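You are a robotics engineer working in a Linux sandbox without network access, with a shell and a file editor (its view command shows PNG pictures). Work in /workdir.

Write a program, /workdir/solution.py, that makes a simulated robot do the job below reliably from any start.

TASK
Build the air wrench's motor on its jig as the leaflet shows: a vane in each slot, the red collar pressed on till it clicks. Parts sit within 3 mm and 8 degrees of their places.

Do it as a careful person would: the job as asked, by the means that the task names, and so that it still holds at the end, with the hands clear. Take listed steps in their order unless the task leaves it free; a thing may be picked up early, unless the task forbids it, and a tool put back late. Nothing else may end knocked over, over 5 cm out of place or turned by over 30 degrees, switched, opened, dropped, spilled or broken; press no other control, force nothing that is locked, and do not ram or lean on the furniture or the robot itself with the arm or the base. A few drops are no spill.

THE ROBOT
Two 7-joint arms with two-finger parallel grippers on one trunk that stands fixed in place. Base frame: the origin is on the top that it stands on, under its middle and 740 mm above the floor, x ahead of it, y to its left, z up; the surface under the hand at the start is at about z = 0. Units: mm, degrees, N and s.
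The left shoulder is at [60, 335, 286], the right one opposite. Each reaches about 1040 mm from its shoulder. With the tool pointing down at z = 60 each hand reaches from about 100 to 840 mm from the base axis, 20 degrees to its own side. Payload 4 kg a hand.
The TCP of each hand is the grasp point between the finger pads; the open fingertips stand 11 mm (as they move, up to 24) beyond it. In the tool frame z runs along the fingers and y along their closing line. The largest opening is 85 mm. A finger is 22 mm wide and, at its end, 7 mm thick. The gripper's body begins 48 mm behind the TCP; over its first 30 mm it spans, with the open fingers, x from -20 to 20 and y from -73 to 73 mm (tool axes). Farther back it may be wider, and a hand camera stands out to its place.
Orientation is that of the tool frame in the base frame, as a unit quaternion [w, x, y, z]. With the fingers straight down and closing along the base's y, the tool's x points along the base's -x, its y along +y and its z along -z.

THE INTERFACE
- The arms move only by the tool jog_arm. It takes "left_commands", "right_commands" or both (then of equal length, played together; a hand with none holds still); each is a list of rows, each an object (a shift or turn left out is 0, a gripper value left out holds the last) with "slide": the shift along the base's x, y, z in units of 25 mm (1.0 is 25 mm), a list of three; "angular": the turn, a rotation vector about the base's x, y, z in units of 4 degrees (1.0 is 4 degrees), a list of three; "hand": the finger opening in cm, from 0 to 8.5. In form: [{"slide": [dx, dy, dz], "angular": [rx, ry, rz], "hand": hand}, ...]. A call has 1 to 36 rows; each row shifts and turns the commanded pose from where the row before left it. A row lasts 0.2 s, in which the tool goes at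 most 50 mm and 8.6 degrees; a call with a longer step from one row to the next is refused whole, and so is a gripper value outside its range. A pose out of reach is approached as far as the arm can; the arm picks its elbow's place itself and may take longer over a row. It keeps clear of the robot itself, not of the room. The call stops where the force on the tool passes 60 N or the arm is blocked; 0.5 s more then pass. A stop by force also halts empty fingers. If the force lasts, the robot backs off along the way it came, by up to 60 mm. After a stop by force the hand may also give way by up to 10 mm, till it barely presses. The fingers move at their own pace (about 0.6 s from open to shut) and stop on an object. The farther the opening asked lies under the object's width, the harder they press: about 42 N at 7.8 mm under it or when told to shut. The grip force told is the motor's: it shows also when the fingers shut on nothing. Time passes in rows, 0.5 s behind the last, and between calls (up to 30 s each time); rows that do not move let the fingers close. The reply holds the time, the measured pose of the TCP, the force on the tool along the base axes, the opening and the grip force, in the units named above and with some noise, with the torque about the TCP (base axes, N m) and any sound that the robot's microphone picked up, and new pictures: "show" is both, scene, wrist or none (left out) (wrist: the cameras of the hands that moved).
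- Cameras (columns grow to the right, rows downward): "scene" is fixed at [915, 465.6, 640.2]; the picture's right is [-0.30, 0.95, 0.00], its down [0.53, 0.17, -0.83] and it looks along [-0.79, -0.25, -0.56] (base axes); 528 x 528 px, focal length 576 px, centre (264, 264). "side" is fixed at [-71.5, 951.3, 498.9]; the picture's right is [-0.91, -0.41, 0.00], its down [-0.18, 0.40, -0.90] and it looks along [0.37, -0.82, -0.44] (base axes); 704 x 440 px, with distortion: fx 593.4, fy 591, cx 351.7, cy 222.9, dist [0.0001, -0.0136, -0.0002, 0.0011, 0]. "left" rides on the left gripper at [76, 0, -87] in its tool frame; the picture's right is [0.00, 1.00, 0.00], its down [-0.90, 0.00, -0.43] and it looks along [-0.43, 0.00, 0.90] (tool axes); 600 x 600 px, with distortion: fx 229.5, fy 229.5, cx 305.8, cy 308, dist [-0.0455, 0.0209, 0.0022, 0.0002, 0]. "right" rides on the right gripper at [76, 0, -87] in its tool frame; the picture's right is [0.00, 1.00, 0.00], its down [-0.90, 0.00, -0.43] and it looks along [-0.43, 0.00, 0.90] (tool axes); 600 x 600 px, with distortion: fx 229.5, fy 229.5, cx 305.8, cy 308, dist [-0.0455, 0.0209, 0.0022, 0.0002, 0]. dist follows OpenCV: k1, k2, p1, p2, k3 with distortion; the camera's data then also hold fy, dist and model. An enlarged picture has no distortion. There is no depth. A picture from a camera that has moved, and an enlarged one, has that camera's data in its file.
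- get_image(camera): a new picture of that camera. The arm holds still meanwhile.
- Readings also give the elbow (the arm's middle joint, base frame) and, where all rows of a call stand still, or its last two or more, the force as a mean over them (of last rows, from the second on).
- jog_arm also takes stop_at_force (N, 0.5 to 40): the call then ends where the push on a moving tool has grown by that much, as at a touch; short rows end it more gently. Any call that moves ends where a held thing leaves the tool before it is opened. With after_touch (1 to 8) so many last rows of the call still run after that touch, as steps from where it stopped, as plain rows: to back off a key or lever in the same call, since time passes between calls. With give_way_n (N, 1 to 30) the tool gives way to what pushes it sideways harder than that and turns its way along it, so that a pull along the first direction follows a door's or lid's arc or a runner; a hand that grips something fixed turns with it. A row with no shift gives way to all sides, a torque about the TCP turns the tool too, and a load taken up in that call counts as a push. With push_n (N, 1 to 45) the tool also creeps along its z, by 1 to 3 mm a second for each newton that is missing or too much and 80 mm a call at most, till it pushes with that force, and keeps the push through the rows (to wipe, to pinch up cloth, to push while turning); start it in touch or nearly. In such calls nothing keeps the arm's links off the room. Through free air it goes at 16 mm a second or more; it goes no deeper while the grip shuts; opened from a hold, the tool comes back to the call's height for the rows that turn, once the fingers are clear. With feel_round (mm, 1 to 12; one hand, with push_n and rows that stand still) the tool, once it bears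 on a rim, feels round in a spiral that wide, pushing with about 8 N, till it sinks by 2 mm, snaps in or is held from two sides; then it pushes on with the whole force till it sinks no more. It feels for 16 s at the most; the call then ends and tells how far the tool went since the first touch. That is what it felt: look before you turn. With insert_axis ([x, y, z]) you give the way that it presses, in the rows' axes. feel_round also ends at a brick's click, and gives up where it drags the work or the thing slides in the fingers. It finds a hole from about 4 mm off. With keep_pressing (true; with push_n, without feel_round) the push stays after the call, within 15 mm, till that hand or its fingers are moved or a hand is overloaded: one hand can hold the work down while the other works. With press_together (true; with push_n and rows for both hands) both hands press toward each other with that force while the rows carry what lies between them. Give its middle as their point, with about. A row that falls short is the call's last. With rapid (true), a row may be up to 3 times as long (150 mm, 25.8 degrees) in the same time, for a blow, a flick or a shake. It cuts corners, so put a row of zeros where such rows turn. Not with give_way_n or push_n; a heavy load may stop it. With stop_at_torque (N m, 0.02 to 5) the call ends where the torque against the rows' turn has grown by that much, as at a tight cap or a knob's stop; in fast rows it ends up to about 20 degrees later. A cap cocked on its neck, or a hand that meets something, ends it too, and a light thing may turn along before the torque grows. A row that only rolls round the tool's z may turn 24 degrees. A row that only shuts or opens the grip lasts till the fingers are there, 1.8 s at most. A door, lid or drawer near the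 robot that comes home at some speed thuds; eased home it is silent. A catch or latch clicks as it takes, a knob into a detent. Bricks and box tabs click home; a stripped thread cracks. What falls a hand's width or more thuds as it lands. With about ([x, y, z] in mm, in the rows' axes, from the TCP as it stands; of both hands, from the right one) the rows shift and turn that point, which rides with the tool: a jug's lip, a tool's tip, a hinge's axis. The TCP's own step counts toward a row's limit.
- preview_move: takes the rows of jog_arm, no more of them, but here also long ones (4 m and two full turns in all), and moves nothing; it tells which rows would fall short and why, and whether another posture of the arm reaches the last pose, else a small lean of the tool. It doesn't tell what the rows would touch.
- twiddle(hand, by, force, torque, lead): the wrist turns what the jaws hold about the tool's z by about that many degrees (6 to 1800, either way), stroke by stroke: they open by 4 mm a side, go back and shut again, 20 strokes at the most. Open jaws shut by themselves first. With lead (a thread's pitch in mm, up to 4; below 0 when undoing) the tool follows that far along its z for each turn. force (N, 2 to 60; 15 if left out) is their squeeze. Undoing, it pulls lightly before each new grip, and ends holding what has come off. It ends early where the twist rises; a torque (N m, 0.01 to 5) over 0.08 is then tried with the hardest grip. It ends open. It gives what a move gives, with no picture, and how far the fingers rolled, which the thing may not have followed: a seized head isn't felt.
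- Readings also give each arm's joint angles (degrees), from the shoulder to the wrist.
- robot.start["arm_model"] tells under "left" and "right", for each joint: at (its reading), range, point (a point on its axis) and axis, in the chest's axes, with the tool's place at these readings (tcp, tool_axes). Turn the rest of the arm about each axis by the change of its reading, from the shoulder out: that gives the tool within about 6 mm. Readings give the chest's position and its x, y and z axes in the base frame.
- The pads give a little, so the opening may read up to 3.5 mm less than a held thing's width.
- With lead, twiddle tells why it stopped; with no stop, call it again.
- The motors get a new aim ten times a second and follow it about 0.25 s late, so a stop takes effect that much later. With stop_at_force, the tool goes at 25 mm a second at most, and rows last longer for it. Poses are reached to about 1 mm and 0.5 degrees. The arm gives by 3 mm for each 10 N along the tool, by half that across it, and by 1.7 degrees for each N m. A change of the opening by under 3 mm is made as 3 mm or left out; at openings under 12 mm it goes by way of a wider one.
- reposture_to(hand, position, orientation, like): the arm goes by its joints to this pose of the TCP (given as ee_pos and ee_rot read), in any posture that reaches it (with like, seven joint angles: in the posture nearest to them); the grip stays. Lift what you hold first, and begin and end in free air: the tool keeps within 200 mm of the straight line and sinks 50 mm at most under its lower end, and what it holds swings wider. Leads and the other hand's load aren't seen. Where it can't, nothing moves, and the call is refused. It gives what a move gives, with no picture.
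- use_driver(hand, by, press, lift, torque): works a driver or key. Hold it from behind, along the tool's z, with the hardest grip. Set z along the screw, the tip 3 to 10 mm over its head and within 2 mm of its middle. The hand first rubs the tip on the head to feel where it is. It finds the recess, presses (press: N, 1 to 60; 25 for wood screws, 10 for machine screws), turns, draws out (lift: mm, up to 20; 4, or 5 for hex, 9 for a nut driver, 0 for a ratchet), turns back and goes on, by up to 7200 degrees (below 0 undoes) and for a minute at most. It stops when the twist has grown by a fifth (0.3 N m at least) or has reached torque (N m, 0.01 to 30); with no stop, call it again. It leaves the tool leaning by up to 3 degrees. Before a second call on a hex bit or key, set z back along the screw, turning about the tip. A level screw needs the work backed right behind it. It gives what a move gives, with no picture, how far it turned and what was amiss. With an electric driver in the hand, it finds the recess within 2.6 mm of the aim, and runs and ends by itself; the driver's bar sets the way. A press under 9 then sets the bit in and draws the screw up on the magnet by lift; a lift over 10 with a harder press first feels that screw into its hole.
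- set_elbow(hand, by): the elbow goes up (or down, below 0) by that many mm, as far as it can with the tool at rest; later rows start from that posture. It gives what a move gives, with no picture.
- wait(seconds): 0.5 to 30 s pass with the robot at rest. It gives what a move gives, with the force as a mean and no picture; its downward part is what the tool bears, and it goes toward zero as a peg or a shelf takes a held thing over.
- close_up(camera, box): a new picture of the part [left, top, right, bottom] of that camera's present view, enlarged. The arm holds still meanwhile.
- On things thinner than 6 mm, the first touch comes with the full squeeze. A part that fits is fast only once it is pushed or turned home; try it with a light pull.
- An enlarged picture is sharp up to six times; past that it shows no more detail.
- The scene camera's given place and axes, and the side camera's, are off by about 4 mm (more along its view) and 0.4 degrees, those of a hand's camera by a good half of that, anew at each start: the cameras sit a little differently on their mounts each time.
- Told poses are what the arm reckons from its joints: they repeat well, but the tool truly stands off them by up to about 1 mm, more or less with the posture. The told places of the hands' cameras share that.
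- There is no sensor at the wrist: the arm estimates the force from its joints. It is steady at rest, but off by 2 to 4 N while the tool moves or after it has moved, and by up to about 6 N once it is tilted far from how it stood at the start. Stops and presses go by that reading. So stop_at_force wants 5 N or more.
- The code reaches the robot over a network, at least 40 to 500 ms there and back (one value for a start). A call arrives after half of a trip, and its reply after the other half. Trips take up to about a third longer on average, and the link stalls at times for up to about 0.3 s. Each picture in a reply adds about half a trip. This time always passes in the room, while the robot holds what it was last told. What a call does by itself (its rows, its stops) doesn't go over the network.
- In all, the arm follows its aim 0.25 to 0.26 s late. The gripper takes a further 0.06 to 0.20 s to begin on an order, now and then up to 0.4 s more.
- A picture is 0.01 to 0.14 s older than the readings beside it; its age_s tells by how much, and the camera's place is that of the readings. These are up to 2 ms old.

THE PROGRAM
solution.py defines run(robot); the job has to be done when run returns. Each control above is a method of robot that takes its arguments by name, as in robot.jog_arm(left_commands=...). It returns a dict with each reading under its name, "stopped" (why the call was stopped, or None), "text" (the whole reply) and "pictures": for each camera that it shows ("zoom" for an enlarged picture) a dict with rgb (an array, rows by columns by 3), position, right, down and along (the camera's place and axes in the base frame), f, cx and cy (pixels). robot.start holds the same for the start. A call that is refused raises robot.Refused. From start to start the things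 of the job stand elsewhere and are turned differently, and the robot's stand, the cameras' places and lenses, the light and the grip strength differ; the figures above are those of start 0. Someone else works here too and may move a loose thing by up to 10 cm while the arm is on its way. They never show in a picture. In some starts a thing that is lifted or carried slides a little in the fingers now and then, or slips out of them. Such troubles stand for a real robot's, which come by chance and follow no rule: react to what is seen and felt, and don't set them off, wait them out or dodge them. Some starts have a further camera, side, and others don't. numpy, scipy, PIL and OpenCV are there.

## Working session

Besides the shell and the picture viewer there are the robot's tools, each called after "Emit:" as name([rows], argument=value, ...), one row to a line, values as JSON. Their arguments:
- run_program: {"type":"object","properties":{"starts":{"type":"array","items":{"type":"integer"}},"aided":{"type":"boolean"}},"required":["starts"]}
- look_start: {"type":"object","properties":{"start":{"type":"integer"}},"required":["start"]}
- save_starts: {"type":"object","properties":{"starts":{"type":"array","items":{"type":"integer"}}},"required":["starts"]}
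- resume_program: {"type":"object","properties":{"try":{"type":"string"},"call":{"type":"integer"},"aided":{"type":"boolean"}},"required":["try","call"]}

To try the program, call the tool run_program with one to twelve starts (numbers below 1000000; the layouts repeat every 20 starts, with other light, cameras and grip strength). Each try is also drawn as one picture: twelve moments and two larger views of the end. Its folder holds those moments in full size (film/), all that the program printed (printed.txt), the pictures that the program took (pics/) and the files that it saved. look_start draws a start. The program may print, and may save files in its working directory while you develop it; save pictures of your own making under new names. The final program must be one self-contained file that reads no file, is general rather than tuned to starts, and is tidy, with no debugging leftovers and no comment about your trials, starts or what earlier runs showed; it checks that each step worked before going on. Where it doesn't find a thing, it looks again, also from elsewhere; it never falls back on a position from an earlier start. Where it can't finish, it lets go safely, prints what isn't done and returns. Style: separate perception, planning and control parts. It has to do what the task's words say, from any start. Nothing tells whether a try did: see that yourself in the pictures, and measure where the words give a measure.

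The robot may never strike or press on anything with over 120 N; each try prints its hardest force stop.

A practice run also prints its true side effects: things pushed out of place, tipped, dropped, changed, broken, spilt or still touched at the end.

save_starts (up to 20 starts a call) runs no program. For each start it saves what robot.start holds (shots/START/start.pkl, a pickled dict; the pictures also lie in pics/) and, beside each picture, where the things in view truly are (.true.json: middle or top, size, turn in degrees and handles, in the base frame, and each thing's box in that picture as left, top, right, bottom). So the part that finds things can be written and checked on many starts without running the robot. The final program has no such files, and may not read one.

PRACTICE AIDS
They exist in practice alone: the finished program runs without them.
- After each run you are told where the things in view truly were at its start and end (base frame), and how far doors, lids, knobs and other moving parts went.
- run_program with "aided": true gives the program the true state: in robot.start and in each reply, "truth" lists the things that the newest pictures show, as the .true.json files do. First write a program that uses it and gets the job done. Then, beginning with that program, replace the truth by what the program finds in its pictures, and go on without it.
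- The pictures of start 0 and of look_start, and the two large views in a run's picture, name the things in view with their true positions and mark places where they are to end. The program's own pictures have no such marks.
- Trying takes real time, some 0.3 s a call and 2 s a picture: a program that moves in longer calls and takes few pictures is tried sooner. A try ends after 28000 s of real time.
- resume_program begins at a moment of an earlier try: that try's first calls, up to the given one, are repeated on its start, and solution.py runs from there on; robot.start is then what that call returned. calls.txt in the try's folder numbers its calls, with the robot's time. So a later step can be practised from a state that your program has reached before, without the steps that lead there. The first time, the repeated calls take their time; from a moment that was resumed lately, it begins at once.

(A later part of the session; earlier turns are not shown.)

```bash
cd /workdir && cat src/31_plans.py
```

```text
# ======================================================================================
# Planning: reach, grasps and routes
# ======================================================================================

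TRAVEL_HEIGHT = 128.0    # all that stands on the bench is lower, but for the leaflet
HOVER = 14.0             # from a part's top to the fingertips, for the last look at it
APPROACH_GAPS = (14.0, 6.0)    # how much wider than a part the fingers come down around it
RELEASE_GAP = 9.0


def pointing_down(position, yaw, lean=0.0):
    """A tool pose; the camera is on the side opposite to yaw, and leaning lowers it."""
    return upright(position, yaw) @ turn(y=180 - lean)


def raised(pose, by):
    return shift(z=by) @ pose


def wrist_of(tool):
    return tool[:3, 3] - WRIST_BEHIND * tool[:3, 2]


class Reach:
    """What one arm can reach with its elbow up."""
    UPPER_ARM, FOREARM = 420.8, 314.4
    NEAREST, FARTHEST = 254.0, 722.0    # from the shoulder to the wrist

    def __init__(self, shoulder):
        self.shoulder = np.asarray(shoulder, float)
        # The arm keeps this far from the trunk's pole and from the other arm's base.
        self.columns = ((np.zeros(2), 105.0), (self.shoulder[:2] * [1, -1], 140.0))

    def azimuth(self, tool):
        return bearing_of(wrist_of(tool) - self.shoulder)

    def roll(self, tool):
        """The tool's turn against the arm; the last joint can't take it through 0."""
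        return (heading(tool) - self.azimuth(tool)) % 360

    def _slopes(self, tool):
        """How steeply the upper arm and the forearm rise, in radians."""
        to_wrist = wrist_of(tool) - self.shoulder
        span, upper, fore = length(to_wrist), self.UPPER_ARM, self.FOREARM
        cosines = np.array([upper ** 2 + span ** 2 - fore ** 2, fore ** 2 + span ** 2 - upper ** 2]) / [upper, fore]
        return np.arcsin(to_wrist[2] / span) + np.arccos(np.clip(cosines / (2 * span), -1, 1)) * [1, -1]

    def elbow_height(self, tool):
        return self.shoulder[2] + self.UPPER_ARM * np.sin(self._slopes(tool)[0])

    def joints(self, tool):
        """About the joint angles of the plain posture for this pose."""
        upper, fore = np.degrees(self._slopes(tool))
        sense = -np.sign(self.shoulder[1])
        return [sense * self.azimuth(tool), 90 - upper, 0, upper - fore, 0, 90 + fore, sense * (self.roll(tool) - 180)]

    def strain(self, tool):
        """How awkward the pose is: 0 at ease, infinite out of reach."""
        to_wrist = wrist_of(tool) - self.shoulder
        span, roll, azimuth = length(to_wrist), abs(self.roll(tool) - 180), bearing_of(to_wrist)
        lean = 180 - tilt_of(tool)
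        if not self.NEAREST < span < self.FARTHEST or roll > 158 or abs(azimuth) > 140 or length(to_wrist[:2]) < 150 or lean > 66:
            return np.inf
        spare = np.inf
        for column, room in self.columns:
            offset = column - self.shoulder[:2]
            share = np.clip(offset @ to_wrist[:2] / (to_wrist[:2] @ to_wrist[:2]), 0, 1)
            spare = min(spare, length(offset - share * to_wrist[:2]) - room)
        slope = self._slopes(tool)[1]
        forearm = np.cos(slope) * direction(azimuth) + [0, 0, np.sin(slope)]
        flex = np.degrees(np.arccos(np.clip(forearm @ tool[:3, 2], -1, 1)))
        if flex > 110 or spare < 0:
            return np.inf
        excess = [(340 - span) / 55, (span - 620) / 70, (roll - 105) / 35, (abs(azimuth) - 85) / 35, (flex - 95) / 12,
                  (25 - spare) / 12, (lean - 35) / 15]
        return float(np.sum(np.maximum(excess, 0) ** 2))


@dataclass
class Grasp:
    pose: np.ndarray    # the part's pose; a reversible part has two
    held: np.ndarray    # its pose in the tool frame
    width: float
    dislike: float = 0.0

    @cached_property
    def tool(self):
        return self.pose @ inverse(self.held)


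def upright_grasps(kind, pose):
    for spin in range(0, 360, 180 if kind is VANE else 15):
        # With its hole on the closing line, a part can't swing in the fingers if it misses the dowel.
        swing = 5 * abs(direction(spin)[0]) if kind.period == 360 else 0.0
        for lean in (0, 10, -10, 20, -20, 30, -30):
            # A leaning hand takes a flat part with the low corners of its fingers.
            corner = 6.0 * np.sign(lean) if kind.flat else 0.0
            for offset in {VANE: (8.0, -8.0), BRONZE: (corner,) if lean else (4.0, -4.0)}.get(kind, (corner,)):
                height = kind.tips + FINGER_HALF_WIDTH * abs(np.sin(np.radians(lean)))
                tool = turn(z=spin) @ pointing_down([offset, 0, height], 0, lean) @ shift(z=-tip_reach(kind.width))
                yield Grasp(pose, inverse(tool), kind.width, swing + 4 * (lean != 0) + abs(lean) / 5 + (lean / 15) ** 2)


def fallen_grasps(kind, pose):
    """The fingers come down on either side of the part's axis. They lean along it, so that they
    can stand it up by leaning the other way. A slim part they may also turn as they shut."""
    slim, level = kind in (DOWEL, VANE), abs(pose[2, 2]) > 0.995
    width = kind.width if kind is VANE and abs(pose[2, 1]) < abs(pose[2, 0]) else 2 * max(kind.bulk)[0]
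    ways = (pose, kind.turned_over(pose))[:1 + kind.reversible]
    attitudes = [(0, lean) for lean in (0, 10, -10, 25, -25, 35, -35, 45, -45, 55, -55, -65)]
    attitudes += [(skew, lean) for skew in (22, -22) for lean in (0, 12, -12, -25) if slim]
    for way, share, (skew, lean) in product(ways, (0.8, 0.65, 0.5, 0.92) if slim else (0.5,), attitudes):
        point = moved(way, [0, 0, share * kind.height])
        way = shift(*point) @ turn(z=skew) @ shift(*-point) @ way
        deepest = min(5.0 if slim or kind.flat else 9.0, point[2] - 0.8)
        for spin, sink in product(range(0, 360, 30 if level else 180), {deepest, min(deepest, 1.6), min(deepest, 0.7)}):
            # The pads' lowest corner goes below the axis.
            corner = pointing_down(point - [0, 0, sink], bearing_of(way[:3, 2]) + spin, lean)
            tool = corner @ shift(x=-FINGER_HALF_WIDTH * np.sign(lean), z=-tip_reach(width))
            yield Grasp(way, inverse(tool) @ way, width, deepest - sink + abs(skew) / 3 + 40 * (share - 0.72) ** 2 + 3 * (share > 0.9))
    if kind in (VANE, CYLINDER) and abs(tilt_of(pose) - 90) < 20:
        # Where there is no room beside the part, its ends will do to move it.
        x, y, z = kind.middle(pose)
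        tips = [x, y, max(z - 9, part_shape(kind).at(pose).bottom + 0.8)]
        for spin, aside in product((90, 270), (0, 9, -9, 12, -12)):
            tool = pointing_down(tips, bearing_of(pose[:3, 2]) + spin) @ shift(x=aside, z=-tip_reach(kind.height))
            yield Grasp(pose, inverse(tool) @ pose, kind.height, 3 + (aside / 7) ** 2)


def hover_over(kind, grasp, opening):
    """The tool pose straight above the grasp from which the part is last looked at."""
    top = part_shape(kind).at(grasp.pose).points[:, 2].max()
    return raised(grasp.tool, top + HOVER - hand_shape(opening).at(grasp.tool).bottom)


def crowding(tool, openings, things, least=1.2):
    """How tight it is for the hand: 0 in the open, infinite with less than the least gap."""
    hands = [hand_shape(opening).at(tool) for opening in openings]
    if min(hand.bottom for hand in hands) < min(least, 0.5) or WRIST_SHAPE.at(tool).bottom < 6:
        return np.inf
    gaps = np.min([hand.gaps(things) for hand in hands], axis=0)
    return np.inf if gaps.min() < least else float(np.sum(4 * np.exp(-gaps[gaps < 20] / 4)))


def effort(reach, tool):
    """The strain of the pose and of the way up from it."""
    return max(reach.strain(tool), reach.strain(raised(tool, 70)))


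def seat_goals(bench, part):
    """The poses in which a part may be let go into the motor, with how little they are liked."""
    kind = part.kind
    # The fingers can't follow a vane into its slot or the bearing into its recess; beside the
    # dowel they have to stay higher still. These parts slide down the rest of the way.
    lifts = {VANE: (6.8, 9.5, 13, 18, 25, 28.5, 32), BEARING: (6.4, 8, 10)}.get(kind, (0.0, 2.5))
    return [(lift - lifts[0] if kind is VANE else 5 * (lift - lifts[0]), raised(bench.seat(part) @ turn(z=spin), lift))
            for lift in lifts for spin in np.arange(0, 360, kind.period or 15)]


def free_spots(bench, part, reaches, count=3):
    """Places on the bench with room around them, with how little they are liked."""
    things, spots, chosen = bench.things(without=part), [], []
    for x in range(-160, 161, 40):
        for y in range(-280, 281, 40):
            spot = bench.jig @ shift(x, y)
            room = post(35, 0, 60).at(spot).gaps(things, far=60).min()
            ease = min(reach.strain(pointing_down([*origin(spot)[:2], 40], reach.azimuth(spot) + 180)) for reach in reaches.values())
            if room > 20 and ease < 1:
                spots.append(((60 - room) / 8 + np.hypot(x, y) / 200 + apart(spot, part.pose) / 200 + 3 * ease, spot))
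    for dislike, spot in sorted(spots, key=lambda each: each[0]):
        if len(chosen) < count and all(apart(spot, other) > 70 for _, other in chosen):
            chosen.append((dislike, spot))
    return chosen


def resting_goals(kind, pose, closing, spots):
    """Poses in which a part may be put down to be taken anew, with how little they are liked.

    The part is turned about the closing line of the fingers: best till it is upright, else till a
    flat one will tip over by itself, else till it lies. An upright one is turned as it will be built in.
    """
    axis, tilt = pose[:3, 2], tilt_of(pose)
    signed = np.degrees(np.arctan2(np.cross([0, 0, 1], axis) @ closing, axis[2]))
    ends = [(0.0, 0.0)] * (kind is not DOWEL)
    if kind.flat:
        ends += [(8 + end / 6, end * sense) for end in (20, 45, 68) if end < max(tilt - 15, 50) for sense in (1, -1)]
    elif tilt > 3:
        ends += [(25.0, 90.0), (25.0, -90.0)]
    elif kind is CYLINDER:
        ends += [(12.0, 15.0), (12.0, -15.0)]
    for dislike, end in ends if abs(axis @ closing) < 0.7 else [(25.0, signed)]:
        turned = turn(*((end - signed) * closing)) @ pose
        turned = upright([0, 0, 0], -heading(turned)) @ shift(*-kind.middle(turned)) @ turned
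        turned = raised(turned, -part_shape(kind).at(turned).bottom)
        for spot_dislike, spot in spots:
            for spin in range(-180, 180, 30):
                askew = abs(spin) / 15 if kind.period == 360 and tilt < 3 else 0.0
                yield dislike + spot_dislike + askew, spot @ turn(z=spin) @ turned


@dataclass
class Transfer:
    """One way to take a part and bring it to a goal."""
    cost: float
    side: str
    grasp: Grasp
    opening: float      # of the fingers as they come down
    goal: np.ndarray    # the part's pose where it is let go

    @property
    def place(self):
        return self.goal @ inverse(self.grasp.held)


class Planner:
    """Finds the best way to take a part and to let it go again."""

    def __init__(self, bench, part, reaches, busy_side, shunned):
        """shunned lists the tool poses that have proved bad, each with its arm's side."""
        self.bench, self.part, self.reaches, self.busy_side, self.shunned = bench, part, reaches, busy_side, shunned
        self.things, self._crowdings = bench.things(without=part), {}

    def _effort(self, side, tool):
        if any(side == other and apart(tool, bad) < 40 and angle_between(tool, bad) < 22 for other, bad in self.shunned):
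            return np.inf
        return effort(self.reaches[side], tool)

    def _crowding(self, tool, openings, least):
        key = (np.round(tool, 1) + 0.0).tobytes(), openings, least
        if key not in self._crowdings:
            self._crowdings[key] = crowding(tool, openings, self.things, least)
        return self._crowdings[key]

    def _blindness(self, tool, goal):
        """How badly the camera sees what the part has to meet: best from high up, and a slot from outside."""
        kind, lowered = self.part.kind, max(0.0, -np.degrees(np.arcsin(tool[2, 0])))
        behind = kind is VANE and tool[:2, 0] @ (origin(goal) - origin(self.bench.jig))[:2] < 0
        return np.inf if lowered > 18 and kind is not DOWEL else lowered / 4 + 3 * behind

    def _starts(self):
        """Transfers without a goal: the ways to take the part, best first."""
        part, starts = self.part, []
        for grasp in (fallen_grasps if part.fallen else upright_grasps)(part.kind, part.pose):
            costs = {side: self._effort(side, grasp.tool) + grasp.dislike + 2.0 * (side != self.busy_side) for side in self.reaches}
            for gap in APPROACH_GAPS if min(costs.values()) < np.inf else ():
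                tight = self._crowding(grasp.tool, (grasp.width, grasp.width + gap), 0.3 if part.fallen else 1.2)
                if tight < np.inf:
                    starts += [Transfer(cost + tight + APPROACH_GAPS[0] - gap, side, grasp, grasp.width + gap, None)
                               for side, cost in costs.items() if cost < np.inf]
                    break
        return sorted(starts, key=lambda start: start.cost)

    def _best(self, starts, goals_for, in_hand, sighted=False):
        """The best transfer that begins in one of these ways, or None."""
        best, bound = None, np.inf
        for start in starts:
            reach, grasp = self.reaches[start.side], start.grasp
            for dislike, goal in sorted(goals_for(grasp), key=lambda each: each[0]) if start.cost < bound else ():
                if start.cost + dislike >= bound:
                    break
                place = goal @ inverse(grasp.held)
                cost = (start.cost + dislike + self._effort(start.side, place) + (self._blindness(place, goal) if sighted else 0)
                        + abs(reach.roll(place) - reach.roll(grasp.tool)) / (60 if in_hand else 200))
                if cost < bound:
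                    cost += self._crowding(place, (grasp.width, grasp.width + RELEASE_GAP), -0.5 if in_hand else 1.2)
                if cost < bound:
                    best, bound = Transfer(cost, start.side, grasp, start.opening, goal), cost
        return best

    def _to_motor(self, starts, in_hand):
        goals = seat_goals(self.bench, self.part)
        return self._best(starts, lambda grasp: goals, in_hand, sighted=True)

    def _to_bench(self, starts, in_hand):
        spots = free_spots(self.bench, self.part, self.reaches)
        return self._best(starts, lambda grasp: resting_goals(self.part.kind, grasp.pose, grasp.tool[:3, 1], spots), in_hand)

    def from_bench(self):
        """The best way to take the part; if possible it leads straight into the motor."""
        starts = self._starts()
        direct = not self.part.fallen or self.part.kind is DOWEL    # the dowel can't be stood up on the bench
        return (self._to_motor(starts, False) if direct else None) or self._to_bench(starts, False)

    def from_hand(self, grasp, to_motor):
        """The best way on for a part that is in the fingers of the busy arm."""
        starts = [Transfer(0.0, self.busy_side, grasp, grasp.width, None)]
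        return self._to_motor(starts, True) if to_motor else self._to_bench(starts, True)


def lookout(bench, arm_reach, kind, goal, held):
    """The tool pose from which the camera sees, past the part in the fingers, what it has to meet."""
    built = max([JIG_RIM] + [part.kind.top for part in bench.parts if part.built])
    tool = raised(goal, built + 9 - goal[2, 3]) @ inverse(held)
    away = direction(heading(tool))
    for back in np.array([1.0, 0.6, 0.3]) * (62 if kind.width > 40 else 40):
        if arm_reach.strain(shift(*(back * away)) @ tool) < arm_reach.strain(tool) + 3:
            return shift(*(back * away)) @ tool
    return tool


# What each kind of part has to meet on its way in.
MARKS = {DOWEL: ("jig",), BRONZE: ("jig", DOWEL), ROTOR: ("plate",), CYLINDER: ("plate", ROTOR, DOWEL), VANE: (ROTOR,),
         ALLOY: ("shaft", DOWEL), BEARING: ("shaft",), COLLAR: ("shaft",)}


def gates(bench, part, goal, marks):
    """The narrow places on the way in, each as the pose in which the part's underside passes it.

    marks holds the poses of what the part has to meet, as they were just measured.
    """
    def at(pose, z, yaw=heading(goal)):
        return upright([*origin(pose)[:2], z], yaw)

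    def over_dowel(yaw):
        return at(marks[DOWEL], DOWEL.top, yaw) @ shift(x=-PIN_OFFSET)

    kind = part.kind
    shoulder = ROTOR.seat + ROTOR_SHOULDER
    if kind is DOWEL:
        return [at(marks["jig"] @ shift(x=PIN_OFFSET), JIG_FLOOR)]
    if kind is BRONZE:
        return [over_dowel(heading(goal)), at(marks["jig"], JIG_RIM)]
    if kind is ROTOR:
        return [at(marks["plate"], BRONZE.top)]
    if kind is CYLINDER:
        # The bore is off centre: on the dowel's side it only just clears the rotor.
        return [over_dowel(heading(goal)), at(marks[ROTOR], shoulder) @ shift(x=0.7), at(marks["plate"], BRONZE.top)]
    if kind is VANE:
        wanted = heading(bench.jig) + part.angle
        slot = wrapped(heading(marks[ROTOR]) - wanted, ROTOR.period)
        room = 0.0 if abs(part.angle) < 60 else 0.3
        # Once it is in, the vane takes the rotor round to where the leaflet has it.
        return [at(at(marks[ROTOR], 0, wanted + off) @ shift(x=VANE_RADIUS + room), z, heading(goal) + off)
                for off, z in ((slot, shoulder), (0.0, shoulder - 14))]
    if kind is ALLOY:
        # Once it is on, the plate sets the dowel upright.
        yaw = bearing_of(origin(marks[DOWEL]) - origin(marks["shaft"]))
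        between = blend(at(marks["shaft"], DOWEL.top, yaw), over_dowel(yaw), 0.5)
        return [at(blend(at(marks["shaft"], 0, yaw), between, 0.5), ROTOR.top, yaw), between, at(marks["shaft"], ALLOY.seat + 2)]
    return [at(marks["shaft"], ROTOR.top)]


def mouth_of(kind):
    """The height at which a push fit's underside meets its hole or its shaft."""
    return JIG_FLOOR if kind is DOWEL else ROTOR.top


def pressing_pose(bench, part, opening, reach, present):
    """The tool pose whose fingertips rest on the part's top once it is home, turned little from the present one."""
    top, dowel = origin(bench.seat(part) @ shift(z=part.kind.height)), part_shape(DOWEL).at(bench.seat(bench.part(DOWEL)))

    def cost(tool):
        tight = 0.0 if part.kind is DOWEL else crowding(tool, (opening,), [dowel])
        return effort(reach, tool) + tight + abs(reach.roll(tool) - reach.roll(present)) / 100

    return min((pointing_down(top + [0, 0, tip_reach(opening)], heading(present) + spin) for spin in range(0, 360, 15)), key=cost)


def viewpoints(target, height, reaches, things, yaws=range(0, 360, 30)):
    """Tool poses at this height whose camera looks steeply down at the target, as (cost, side, pose), best first."""
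    found = []
    for yaw in yaws:
        for ahead in (30, 30 + 0.3 * height, 30 - 0.3 * height):
            tool = pointing_down([*target[:2], height], yaw) @ shift(x=-ahead)
            if hand_shape(85).at(tool).gaps(things).min() > 12:
                found += [(reach.strain(tool) + abs(ahead - 30) / 40 + abs(reach.roll(tool) - 180) / 500, side, tool)
                          for side, reach in reaches.items()]
    return sorted((each for each in found if each[0] < np.inf), key=lambda each: each[0])


def vantage(target, azimuth, reach, things, roll):
    """A tool pose whose camera looks down at the target at a slant, from this side. None if there is none.

    Of the possible ones it is the nearest to the given roll.
    """
    eye = (target + 125 * direction(azimuth))[:2]
    tools = [pointing_down([*eye, 150], azimuth + yaw) @ shift(x=-CAMERA_BEHIND) for yaw in range(60, 301, 30)]
    costs = [reach.strain(tool) + abs(reach.roll(tool) - roll) / 60 for tool in tools]
    return next((tools[k] for k in np.argsort(costs) if costs[k] < np.inf and hand_shape(85).at(tools[k]).gaps(things).min() > 12), None)


def blend(start, goal, share, sweep=0.0):
    """The pose a share of the way to the goal; sweep is the turn about the vertical on that way."""
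    rest = rotation_vector(turn(z=-sweep) @ goal @ inverse(start))
    pose = turn(z=share * sweep) @ turn(*(share * rest)) @ start
    pose[:3, 3] = origin(start) + share * (origin(goal) - origin(start))
    return pose


def straight(start, goal, step, sweep=0.0):
    """Poses on the straight way to the goal, at most step apart."""
    count = int(np.ceil(max(apart(start, goal) / step, max(abs(sweep), angle_between(start, goal)) / 8.0, 1) - 1e-6))
    return [blend(start, goal, (k + 1) / count, sweep) for k in range(count)]


def route(reach, start, roll, goal, body, things, loaded):
    """A free way for the tool as two lists of poses: up and across, then down. None if there is none.

    roll is the tool's present turn against the arm, and body the shape of the hand with its load.
    """
    step = 20.0 if loaded else 35.0

    def level(tool, height):
        return raised(tool, max(0.0, height - body.at(tool).bottom))

    def roomier(tool):
        """The pose a little to the side that is farthest from all things."""
        aside = [tool] + [shift(*(60 * direction(angle))) @ tool for angle in range(0, 360, 45)]
        return max(aside, key=lambda each: body.at(each).gaps(things, far=60).min() - min(reach.strain(each), 99))

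    def across(first, second, bow):
        """The wrist swings round the shoulder, the more so the greater the bow."""
        swing = reach.azimuth(second) - reach.azimuth(first)
        radii = [length((wrist_of(tool) - reach.shoulder)[:2]) for tool in (first, second)]
        count = int(max(apart(first, second), np.radians(abs(swing)) * max(radii)) / step) + 1
        sweep = swing + reach.roll(second) - roll - wrapped(reach.roll(first) - reach.roll(start))
        count = max(count, len(straight(first, second, step, sweep)))
        poses = []
        for share in np.arange(1, count + 1) / count:
            tool = blend(first, second, share, sweep)
            to_wrist = wrist_of(tool) - reach.shoulder
            bowed = (1 - bow) * length(to_wrist[:2]) + bow * np.interp(share, (0, 1), radii)
            needed = np.sqrt(max((reach.NEAREST + 8) ** 2 - to_wrist[2] ** 2, 150.0 ** 2))
            out = max(bowed, min(needed, *radii)) * direction(reach.azimuth(first) + share * swing)
            poses.append(shift(*(out - to_wrist)[:2]) @ tool)
        return poses

    def ways(up, over):
        bows = (1.0, 0.5, 0.0, -0.7)
        yield from ([up] + across(up, over, bow) for bow in bows)
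        first, second = roomier(up), roomier(over)
        yield from ([up] + straight(up, first, step) + across(first, second, bow) + straight(second, over, step) for bow in bows)

    def gap(tool):
        return body.at(tool).gaps(things).min()

    def lowest(tool):
        """How low the tool can go from here and still pass well above what is below."""
        while body.at(tool).bottom > 33 and reach.strain(raised(tool, -8)) < np.inf and gap(raised(tool, -8)) > 13:
            tool = raised(tool, -8)
        return tool[2, 3]

    def low(poses):
        """The same way, taken low so that a load can't fall far."""
        heights = [lowest(tool) for tool in poses]
        heights[0], heights[-1] = max(heights[0], start[2, 3]), max(heights[-1], goal[2, 3])
        return [raised(tool, max(heights[max(k - 1, 0):k + 2]) - tool[2, 3]) for k, tool in enumerate(poses)]

    for height in TRAVEL_HEIGHT + np.array([0, 60, 130, 310]):
        up, over = level(start, height), level(goal, height)
        least = max(0.0, min(12.0, gap(up) - 0.5, gap(over) - 0.5))
        for poses in ways(up, over):
            if all(gap(tool) >= least for tool in poses):
                poses = low(poses) if loaded else poses
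                rise = straight(start, poses[0], step) + poses[:1] if apart(start, poses[0]) > 1 else []
                return rise + poses[1:], straight(poses[-1], goal, step) if apart(poses[-1], goal) > 1 else []
    return None
```

```bash
cd /workdir && cat src/40_arm.py src/41_scout.py
```

```text
# ======================================================================================
# Control: one arm and its camera
# ======================================================================================

class Setback(Exception):
    """A step went wrong in a way that another try may mend."""


class Arm:
    MOST_ROWS = 36
    TOUCH = 7.0    # the growth in force that counts as a touch
    AXIAL_GIVE, SIDE_GIVE, OUTWARD_GIVE = 0.3, 0.15, 0.1    # mm for each N

    def __init__(self, robot, side):
        self.robot, self.side = robot, side
        start = robot.start
        second_joint = np.array(start["arm_model"][side]["point"][1])
        self.reach = Reach(start["chest position"] + second_joint @ np.array(start["chest axes"]))
        self._read(start)
        self.aim, self._readings = self.pose, 1    # the commanded pose, from which rows count
        self.load, self.held = None, None          # the part in the fingers, and its pose in the tool frame
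        self.load_width = 0.0
        self.parked = self.clicked = False
        self.camera = Camera(self)

    def _read(self, reply):
        w, x, y, z = reply[f"{self.side}_ee_rot"]
        self.pose = shift(*reply[f"{self.side}_ee_pos"])
        self.pose[:3, :3] = Rotation.from_quat([x, y, z, w]).as_matrix()
        self.opening = float(reply[f"{self.side}_gripper_width"])
        self.force = np.array(reply[f"{self.side}_wrist_force"], float)
        self.joints, self.elbow = reply[f"{self.side}_joint angles"], reply[f"{self.side}_elbow"]

    @property
    def roll(self):
        """The tool's turn against the arm, on the side of 0 on which the last joint stands."""
        by_joint = 180 + self.joints[6] * (1 if self.side == "right" else -1)
        return by_joint + wrapped(self.reach.roll(self.pose) - by_joint)

    def shape(self):
        """The hand with its load, in the tool frame."""
        hand = hand_shape(float(np.clip(round(self.opening), 0, 85)))
        return hand if self.load is None else hand + part_shape(self.load.kind).at(self.held)

    def _rows(self, poses):
        return [{"slide": ((origin(pose) - origin(before)) / 25).tolist(),
                 "angular": (rotation_vector(pose @ inverse(before)) / 4).tolist()}
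                for before, pose in zip([self.aim] + poses, poses)]

    def can_follow(self, poses):
        every = -(-len(poses) // (self.MOST_ROWS - 1))
        rows = self._rows(poses[::-every][::-1])
        return "fall short" not in self.robot.preview_move(**{f"{self.side}_commands": rows})["text"]

    def jog(self, poses, opening=None, **options):
        """Takes the tool through the poses, a row for each, till it is stopped. Gives the last reply."""
        poses = [row for before, pose in zip([self.aim] + poses, poses) for row in straight(before, pose, 45)]
        for first in range(0, len(poses), self.MOST_ROWS):
            chunk = poses[first:first + self.MOST_ROWS]
            rows = self._rows(chunk)
            if opening is not None:
                rows[0]["hand"] = min(opening, 85.0) / 10
            reply = self.robot.jog_arm(**{f"{self.side}_commands": rows}, **options)
            self._read(reply)
            self.clicked |= any(sound in reply["text"] for sound in ("click", "snap"))
            self.aim, self._readings = (self.pose, 1) if reply["stopped"] else (chunk[-1], self._readings)
            if self.load is not None and not self.grips(self.load_width):
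                raise Setback("it slipped out of the fingers")
            if reply["stopped"]:
                break
        return reply

    def is_at(self, pose):
        return apart(self.pose, pose) < 2.5 and angle_between(self.pose, pose) < 2.0

    def follow(self, poses, opening=None):
        """Takes the tool through poses in free air."""
        goal = poses[-1]
        stopped = self.jog(poses, opening)["stopped"]
        if not self.is_at(goal):
            self.aim, self._readings = self.pose, 1
            if not stopped and apart(self.pose, goal) < 25:
                stopped = self.jog(straight(self.aim, goal, 4))["stopped"]
        if stopped or not self.is_at(goal):
            self.aim = self.pose
            raise Setback(f"the {self.side} arm didn't get through: {stopped or 'out of reach'}")
        # The commanded pose isn't told; each reading scatters about it.
        self._readings = min(self._readings + 1, 6)
        self.aim = blend(self.aim, self.pose, 1 / self._readings)

    def glide(self, goal, step=12.0):
        """A straight move through free air that ends slowly, for the arm is exact only when slow."""
        near = blend(goal, self.aim, min(1.0, 3.0 / max(apart(goal, self.aim), 1e-6)))
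        self.follow(straight(self.aim, near, step) + straight(near, goal, 1.0))

    def feel_along(self, poses, force=TOUCH):
        """A slow move that ends at a touch. Tells whether it got to the end untouched."""
        return not self.jog(poses, stop_at_force=force)["stopped"] and self.is_at(poses[-1])

    def rise(self, height):
        """Goes straight up, slowly at first, till the hand and its load are above this height."""
        by = height - self.shape().at(self.aim).bottom
        if by > 0:
            first = raised(self.aim, min(by, 12))
            self.follow(straight(self.aim, first, 4) + (straight(first, raised(self.aim, by), 12) if by > 12 else []))

    def raise_elbow(self):
        """The elbow sinks to one side as the tool turns; this brings it back up."""
        lack = self.reach.elbow_height(self.pose) - self.elbow[2]
        if lack > 20:
            self._read(self.robot.set_elbow(hand=self.side, by=float(lack - 4)))

    def unwind(self):
        """Goes back to the plain posture; the tool strays meanwhile and needs room."""
        x, y, z, w = Rotation.from_matrix(self.aim[:3, :3]).as_quat().tolist()
        try:
            self._read(self.robot.reposture_to(hand=self.side, position=origin(self.aim).tolist(), orientation=[w, x, y, z],
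                                               like=[float(angle) for angle in self.reach.joints(self.aim)]))
        except self.robot.Refused:
            return
        self.aim, self._readings = self.pose, 1

    def grip(self, opening):
        self.jog([self.aim], opening)

    def grips(self, width):
        """Whether the fingers stand as far apart as they would on a thing of this width."""
        return abs(self.opening - width + 0.4) < min(2.5, width / 2)

    def feel_round(self):
        """From a touch, lets the load find its way down in a small spiral."""
        self.jog([self.aim] * 2, push_n=10.0, feel_round=3.0, insert_axis=[0, 0, -1])
        self.aim, self._readings = raised(self.pose, -10 * self.AXIAL_GIVE), 0

    def press(self, force, lowest, home):
        """From a touch, pushes straight down with up to this force. Gives the height that the TCP reached.

        It ends early at a click, at the lowest height, or when the tool stands still at or below home.
        Under load the arm gives upward and outward from its shoulder; the aim makes up for both.
        """
        start, rest, outward = origin(self.pose), self.force, direction(self.reach.azimuth(self.pose))
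        heights = [np.inf, np.inf, start[2]]
        for _ in range(30):
            load, bottomed = self.force - rest, heights[-1] < home and heights[-3] - heights[-1] < 0.4
            if self.clicked or bottomed or load[2] > force - 2 or heights[-1] < lowest:
                break
            more = min(force - load[2], 8.0)
            stray = (origin(self.pose) - start - self.SIDE_GIVE * load) * [1, 1, 0]
            step = -more * (self.OUTWARD_GIVE * outward + [0, 0, self.AXIAL_GIVE]) - 0.5 * stray
            stopped = self.jog(straight(self.aim, shift(*step) @ self.aim, 1.2))["stopped"]
            heights.append(self.pose[2, 3])
            if stopped:
                break
        self.jog(straight(self.aim, shift(*(start + [0, 0, 1] - origin(self.aim))) @ self.aim, 2.5))
        return min(heights)


class Camera:
    """The camera on an arm's hand."""
    SHARPEST = 6.0    # the greatest enlargement that shows more

    def __init__(self, arm):
        self.arm, self.correction = arm, np.eye(4)
        self.jig = None    # the jig's pose as this arm reckons it; the two arms differ a little
        self.latest = self._wide(arm.robot.start)
        self.mount = inverse(arm.pose) @ self.latest.told

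    def _wide(self, reply):
        view = View(reply["pictures"][self.arm.side], self.correction)
        view.hide(gripper_shape(round(self.arm.opening)).at(self.arm.pose).outlines)
        return view

    def wide(self):
        self.latest = self._wide(self.arm.robot.get_image(camera=self.arm.side))
        return self.latest

    def close(self, point, size):
        """An enlarged picture that shows about size mm around the point."""
        pose, lens = self.arm.pose @ self.mount @ self.correction, self.latest
        side = min(lens.rgb.shape[:2])
        depth = max((point - origin(pose)) @ pose[:3, 2], 20.0)
        span = int(np.clip(size * lens.focal[0] / depth, side / self.SHARPEST, side))
        left, top = np.clip(lens.project(point, pose) - span / 2, 0, side - span).astype(int).tolist()
        reply = self.arm.robot.close_up(camera=self.arm.side, box=[left, top, left + span, top + span])
        return View(reply["pictures"]["zoom"], self.correction, lens.mat)


class Crew:
    """The two arms at the bench: one works while the other is parked."""

    def __init__(self, robot):
        self.arms = {side: Arm(robot, side) for side in ("left", "right")}
        self.reaches = {side: arm.reach for side, arm in self.arms.items()}
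        self.bench = Bench([reach.shoulder for reach in self.reaches.values()])
        self.busy = None

    def holder(self):
        return next((arm for arm in self.arms.values() if arm.load is not None), None)

    def obstacles(self, arm, load=None):
        others = [other.shape().at(other.pose) for other in self.arms.values() if other is not arm]
        return self.bench.things(without=load or arm.load) + others

    def _route(self, arm, goal):
        return route(arm.reach, arm.aim, arm.roll, goal, arm.shape(), self.obstacles(arm), arm.load is not None)

    def travel(self, arm, goal, opening=None):
        """Takes the tool to the goal, above all that stands on the bench."""
        way = self._route(arm, goal)
        if way is not None and (abs(arm.joints[2]) > 75 or not arm.can_follow(way[0] + way[1])):
            self._unwind(arm)
            way = self._route(arm, goal)
            way = way if way is not None and arm.can_follow(way[0] + way[1]) else None
        if way is None:
            raise Setback(f"the {arm.side} arm has no way there")
        arm.follow(way[0], opening)
        arm.raise_elbow()
        if way[1]:
            arm.follow(way[1])

    def could_carry(self, arm, part, plan):
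        """Whether the arm, from just above the part, can follow the whole plan."""
        pick, goal = plan.grasp.tool, raised(plan.place, 20)
        body = hand_shape(plan.grasp.width) + part_shape(part.kind).at(plan.grasp.held)
        way = route(arm.reach, pick, arm.roll, goal, body, self.obstacles(arm, part), False)
        return way is not None and arm.can_follow([pick] + way[0] + way[1])

    def _unwind(self, arm):
        """Sorts the arm's joints out, high up and where its upper arm stands nearly upright."""
        azimuth = arm.reach.azimuth(arm.aim)
        for swing in (0, 25, -25, 50, -50):
            spot = arm.reach.shoulder + 340 * direction(azimuth + swing)
            tool = pointing_down([*spot[:2], 290], azimuth + swing + np.clip(arm.roll, 45, 315))
            if arm.shape().at(tool).gaps(self.obstacles(arm), far=60).min() < 60:
                continue
            way = self._route(arm, tool)
            if way is not None and arm.can_follow(way[0] + way[1]):
                arm.follow(way[0] + way[1])
                arm.raise_elbow()
                arm.unwind()
                return

    def park(self, arm):
        """Swings the arm out to its own side, as far as there is room."""
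        for azimuth in np.array([85, 60, 35, 10, -15]) * np.sign(arm.reach.shoulder[1]):
            for out, height in ((360, 220), (290, 200), (230, 200)):
                spot = arm.reach.shoulder + out * direction(azimuth)
                tool = pointing_down([*spot[:2], height], azimuth + np.clip(arm.roll, 100, 260))
                if arm.shape().at(tool).gaps(self.obstacles(arm)).min() < 20:
                    continue
                way = self._route(arm, tool)
                if way is not None and max(pose[2, 3] for pose in way[0]) < 400:
                    self.travel(arm, tool)
                    if abs(arm.joints[2]) > 12:
                        arm.unwind()
                    arm.parked = True
                    return
        raise Setback(f"there is no room to park the {arm.side} arm")

    def use(self, side):
        """The arm of this side, with the other one out of its way."""
        for other in self.arms.values():
            if other.side != side and not other.parked:
                self.park(other)
        arm, self.busy = self.arms[side], side
        arm.parked = False
        if arm.camera.jig is not None:
            self.bench.fixtures["jig"] = arm.camera.jig
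        return arm


# ======================================================================================
# Control: looking
# ======================================================================================

class Unfinished(Exception):
    """The job can't be taken any further."""


class Scout:
    """Takes the hands' cameras to where they see what the job needs to know."""

    def __init__(self, crew):
        self.crew, self.bench = crew, crew.bench
        self.inspected = []    # the kinds and places that the present search has looked into
        self.least_fit = 0.0   # how well it wants a fallen part to fit the pictures

    def survey(self):
        """Finds the jig and the leaflet, calibrates both cameras on the jig, and finds all the parts."""
        self._get_bearings()
        for side, sense in (("left", 1), ("right", -1)):
            self._calibrate(self.crew.use(side))
            for y in (110, 330):
                self._scan_from(origin(self.bench.jig @ shift(y=sense * y)), [self._spot_upright], 290, (90, 270))
        self.search(origin(self.bench.jig))

    def search(self, around, fell=False):
        """Looks for all that is missing, first near the given place and then all over the bench.

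        If that fails it looks once more, from other places and content with less.
        """
        for self.least_fit, xs, farthest in ((0.4, (-130, 110), 400), (0.22, (-220, 0, 200), 480)):
            self.inspected = []
            if fell:
                self._scan_from(around, [self._spot_fallen])
            grid = [origin(self.bench.jig @ shift(x, y)) for x in xs for y in range(-farthest, farthest + 1, 160)]
            for place in [around] + sorted(grid, key=lambda place: length((place - around)[:2])):
                self._scan_from(place, [self._spot_upright, self._spot_fallen])
        if self._missing():
            raise Unfinished("can't find the " + ", ".join(getattr(thing, "name", thing) for thing in self._missing()))

    def _missing(self):
        """The fixtures and kinds of parts that aren't found yet; the vanes and the dowel come with their fixtures."""
        fixtures = {name: kind for name, kind in (("rack", VANE), ("stand", DOWEL)) if name not in self.bench.fixtures}
        return [*fixtures] + [part.kind for part in self.bench.parts if part.pose is None and part.kind not in fixtures.values()]

    def _look(self, arm):
        """A wide picture, without the tall things that hide the bench."""
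        view = arm.camera.wide()
        view.hide([outline for shape in self.crew.obstacles(arm) for outline in shape.outlines
                   if outline[:, 2].max() > TRAVEL_HEIGHT])
        return view

    def _recognise(self, arm, hunch):
        middle, radius = hunch.shape.ball
        return recognise(arm.camera.close(middle, 2 * radius + 35), hunch, [arm.shape().at(arm.pose)])

    def _get_bearings(self):
        """Finds the jig and the leaflet. Till then the hands stay high and only draw back."""
        arms, fixtures = list(self.crew.arms.values()), self.bench.fixtures
        views, starts = [arm.camera.latest for arm in arms], [arm.pose for arm in arms]
        for x, aside in ((310, 0), (250, 120), (250, -120)):
            for arm, start in zip(arms, starts):
                arm.follow(straight(arm.aim, pointing_down([x, start[1, 3] + aside, 320], heading(start)), 35))
                views.append(self._look(arm))
            middle = np.mean([origin(start) for start in starts], axis=0)
            for hunch in hunches(Map(views, (x, middle[1]), (330, 500), 3.0), "jig", self.bench.robot):
                if "jig" not in fixtures:
                    pose = self._recognise(min(arms, key=lambda arm: apart(arm.pose, hunch.pose)), hunch)
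                    fixtures.update({} if pose is None else {"jig": pose})
            if "jig" in fixtures:
                plan = Map(views, origin(self.bench.jig @ shift(x=100)), (420, 560), 4.0, unseen=0.5)
                score, pose = plan.find(PATTERNS["leaflet"], heading(self.bench.jig) + np.arange(-20, 21, 2))[0]
                note("leaflet", score, origin(pose @ shift(x=96.5)), heading(pose))
                if score > 0.1:
                    fixtures["leaflet"] = pose
                    return
        raise Unfinished("can't find the jig and the leaflet")

    def _calibrate(self, arm):
        views, jigs = [], []
        centre = origin(self.bench.jig)
        azimuth = bearing_of(centre - arm.reach.shoulder)
        for roll in (60, 140, 220, 300)[::1 if arm.roll < 180 else -1]:
            tool = pointing_down([*centre[:2], 150], azimuth + roll) @ shift(x=-25)
            if not self._go(arm, tool):
                continue
            if not views:
                arm.camera.wide()
            view = arm.camera.close(centre + [0, 0, 20], 150)
            jig, fit = measure(view, "jig", self.bench.jig, 10, SMALL_TURNS, freedom=LOOSE)
            note("cal", origin(jig), heading(jig), fit)
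            if fit > GOOD_FIT:
                views.append(view)
                jigs.append(jig)
        if len(views) < 2:
            raise Unfinished(f"can't calibrate the {arm.side} camera")
        arm.camera.correction, arm.camera.jig = calibrate(views, jigs)
        self.bench.fixtures["jig"] = arm.camera.jig
        note("CAL", arm.side, origin(arm.camera.correction), rotation_vector(arm.camera.correction), origin(self.bench.jig))

    def _go(self, arm, tool):
        """Travels to a pose that can be done without. Tells whether it got there."""
        try:
            if arm.reach.strain(tool) < np.inf:
                self.crew.travel(arm, tool)
                return True
        except Setback as setback:
            print(setback)
        return False

    def _scan_from(self, place, spotters, height=210, yaws=range(0, 360, 30)):
        """If anything is missing, looks for it from above this place."""
        if not self._missing():
            return
        found = viewpoints(place, height, self.crew.reaches, self.bench.things(), heading(self.bench.jig) + np.array(yaws))
        for _, side, tool in sorted(found, key=lambda each: each[0] + 3 * (each[1] != self.crew.busy))[:3]:
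            arm = self.crew.use(side)
            if self._go(arm, tool):
                if arm.opening < 80:
                    arm.grip(85)
                view = self._look(arm)
                for spot in spotters:
                    spot(arm, view)
                return

    def _spot_upright(self, arm, view):
        plan = Map([view], origin(view.pose), np.full(2, 0.8 * view.pose[2, 3]))
        found = [hunch for thing in set(self._missing()) - {DOWEL, VANE}
                 for hunch in hunches(plan, thing, self.bench.things(), heading(self.bench.jig))]
        note("hunches", [(getattr(h.thing, "name", h.thing)[:5], round(h.score, 2), *origin(h.pose)[:2].round().tolist()) for h in sorted(found, key=lambda hunch: -hunch.score) if h.score > 0.02])
        for hunch in sorted(found, key=lambda hunch: -hunch.score):
            if hunch.score > 0.06 and hunch.thing in self._missing() and hunch.shape.gaps(self.bench.things()).min() > -6:
                pose = self._recognise(arm, hunch)
                if pose is not None:
                    self.bench.enter(hunch.thing, pose)

    def _evidence(self, view, kind):
        hands = [(arm.shape().at(arm.pose), "any") for arm in self.crew.arms.values()]
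        return Evidence(view, kind, self.bench.scenery() + hands, cells=300 if view.lens is not None else 150)

    def _spot_fallen(self, arm, view):
        if any(thing in FIXTURE_SHAPES for thing in self._missing()):
            return
        suspects = [(kind, place) for kind in dict.fromkeys(self._missing()) for place in self._evidence(view, kind).suspects()[:3]]
        note("suspects", [(kind.name[:5], place.round().tolist()) for kind, place in suspects])
        for kind, place in suspects:
            if kind in self._missing() and not any(kind is other and length(place - seen) < 20 for other, seen in self.inspected):
                self.inspected.append((kind, place))
                pose = self._inspect(arm, kind, place)
                if pose is not None:
                    self.bench.enter(kind, pose)

    def _inspect(self, arm, kind, place):
        """The pose of a part that lies at this place, from three sides; None if there is no such part."""
        evidence = []
        for azimuth in heading(arm.aim) + np.array([60, 180, 300, 0, 240, 120]):
            tool = vantage(place, azimuth, arm.reach, self.crew.obstacles(arm), arm.roll) if len(evidence) < 3 else None
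            if tool is not None and self._go(arm, tool):
                evidence.append(self._evidence(arm.camera.close(place + [0, 0, 8], 2 * part_shape(kind).ball[1] + 65), kind))
        if len(evidence) < 2:
            return None
        pose, fit = find_fallen(evidence, kind, place)
        pose = settled(kind, pose, [each.view for each in evidence], self.bench.holders() + self.bench.motor())
        note("inspect", kind.name, place, "->", kind.middle(pose), "axis", pose[:3, 2], "y", pose[:3, 1], "fit", fit, "true", true_offset(kind, pose, np.eye(4)))
        return pose if fit > self.least_fit else None

    def confirm(self, arm, part):
        """From just above an upright part, measures where exactly it is. None if it isn't there."""
        kind = part.kind
        view = arm.camera.close(origin(part.pose @ shift(z=kind.height)), 2 * max(kind.bulk)[0] + 30)
        pose, fit = measure(view, kind, part.pose, 6, SMALL_TURNS if kind.period else (0,), [arm.shape().at(arm.pose)])
        colours = likeness(view, PATTERNS[kind][:1], pose)
        note("confirm", origin(pose), heading(pose), "was", origin(part.pose), heading(part.pose), "fit", fit, "colours", colours)
        return pose if fit > GOOD_FIT and colours > 0.02 else None

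    def check_hold(self, arm):
        """Measures how the part sits in the fingers now, and gives its pose."""
        kind = arm.load.kind
        middle, radius = part_shape(kind).at(arm.pose @ arm.held).ball
        view = arm.camera.close(middle, min(2 * radius + 25, 100))
        held, fit = measure_held(view, kind, arm.pose, arm.held, arm.opening, self.bench.motor())
        note("hold", origin(held), "moved", origin(held) - origin(arm.held), rotation_vector(held @ inverse(arm.held)), "fit", fit, "true", true_offset(kind, arm.pose @ held, arm.pose), "tilt", tilt_of(arm.pose @ held))
        if fit < GOOD_FIT:
            raise Setback("can't see how it sits in the fingers")
        arm.held = held
        return arm.pose @ held

    def _view_of_top(self, arm, thing, pose):
        edges = moved(pose, outline_of(thing).points)
        return arm.camera.close(edges.mean(axis=0), np.ptp(edges, axis=0).max() + 28)

    def sight(self, arm, mark):
        """From above the motor, measures the jig, the rotor's shaft or a part that is built in."""
        part = None if mark == "jig" else self.bench.part({"shaft": ROTOR, "plate": BRONZE}.get(mark, mark))
        expected = self.bench.jig if part is None else self.bench.seat(part)
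        pose, fit = measure(self._view_of_top(arm, mark, expected), mark, expected, 6 if mark is DOWEL else 3,
                            any_turns(ROTOR) if mark is ROTOR else SMALL_TURNS,
                            [arm.shape().at(arm.pose), *self.bench.motor(without=part)])
        note("mark", getattr(mark, "name", mark), origin(inverse(expected) @ pose), heading(inverse(expected) @ pose), "fit", fit)
        if fit < GOOD_FIT:
            raise Setback(f"can't see the {getattr(mark, 'name', mark)}")
        return pose

    def _around_motor(self, arm):
        """Takes the camera to one place above the motor after another, beginning with where it is."""
        centre = origin(self.bench.jig)
        if length((origin(arm.pose) - centre)[:2]) < 90:
            yield
        for swing, ahead in ((60, 20), (-60, 20), (0, CAMERA_BEHIND)):
            yaw = bearing_of(centre - arm.reach.shoulder) + np.clip(arm.roll, 160, 200) + swing
            if self._go(arm, pointing_down([*centre[:2], 155], yaw) @ shift(x=-ahead)):
                yield

    def check_seat(self, arm, part, fell):
        """The pose of a part that was let go or fell into the motor, or None if it isn't to be seen there."""
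        kind, seat = part.kind, self.bench.seat(part)
        for _ in self._around_motor(arm):
            if kind is VANE and fell and abs(origin(inverse(seat) @ arm.pose @ arm.camera.mount)[1]) < 25:
                continue    # from in line with it, an empty slot shows the bronze plate and looks full
            view = self._view_of_top(arm, kind, seat)
            pose, fit = measure_built(view, kind, seat, [arm.shape().at(arm.pose), *self.bench.motor(without=part)])
            colours = likeness(view, PATTERNS[kind][:1], pose)
            note("seat", origin(inverse(seat) @ pose), rotation_vector(inverse(seat) @ pose), "fit", fit, "colours", colours)
            if fit > GOOD_FIT and colours > (0.6 if kind is VANE else 0.02):
                return pose
        return None
```

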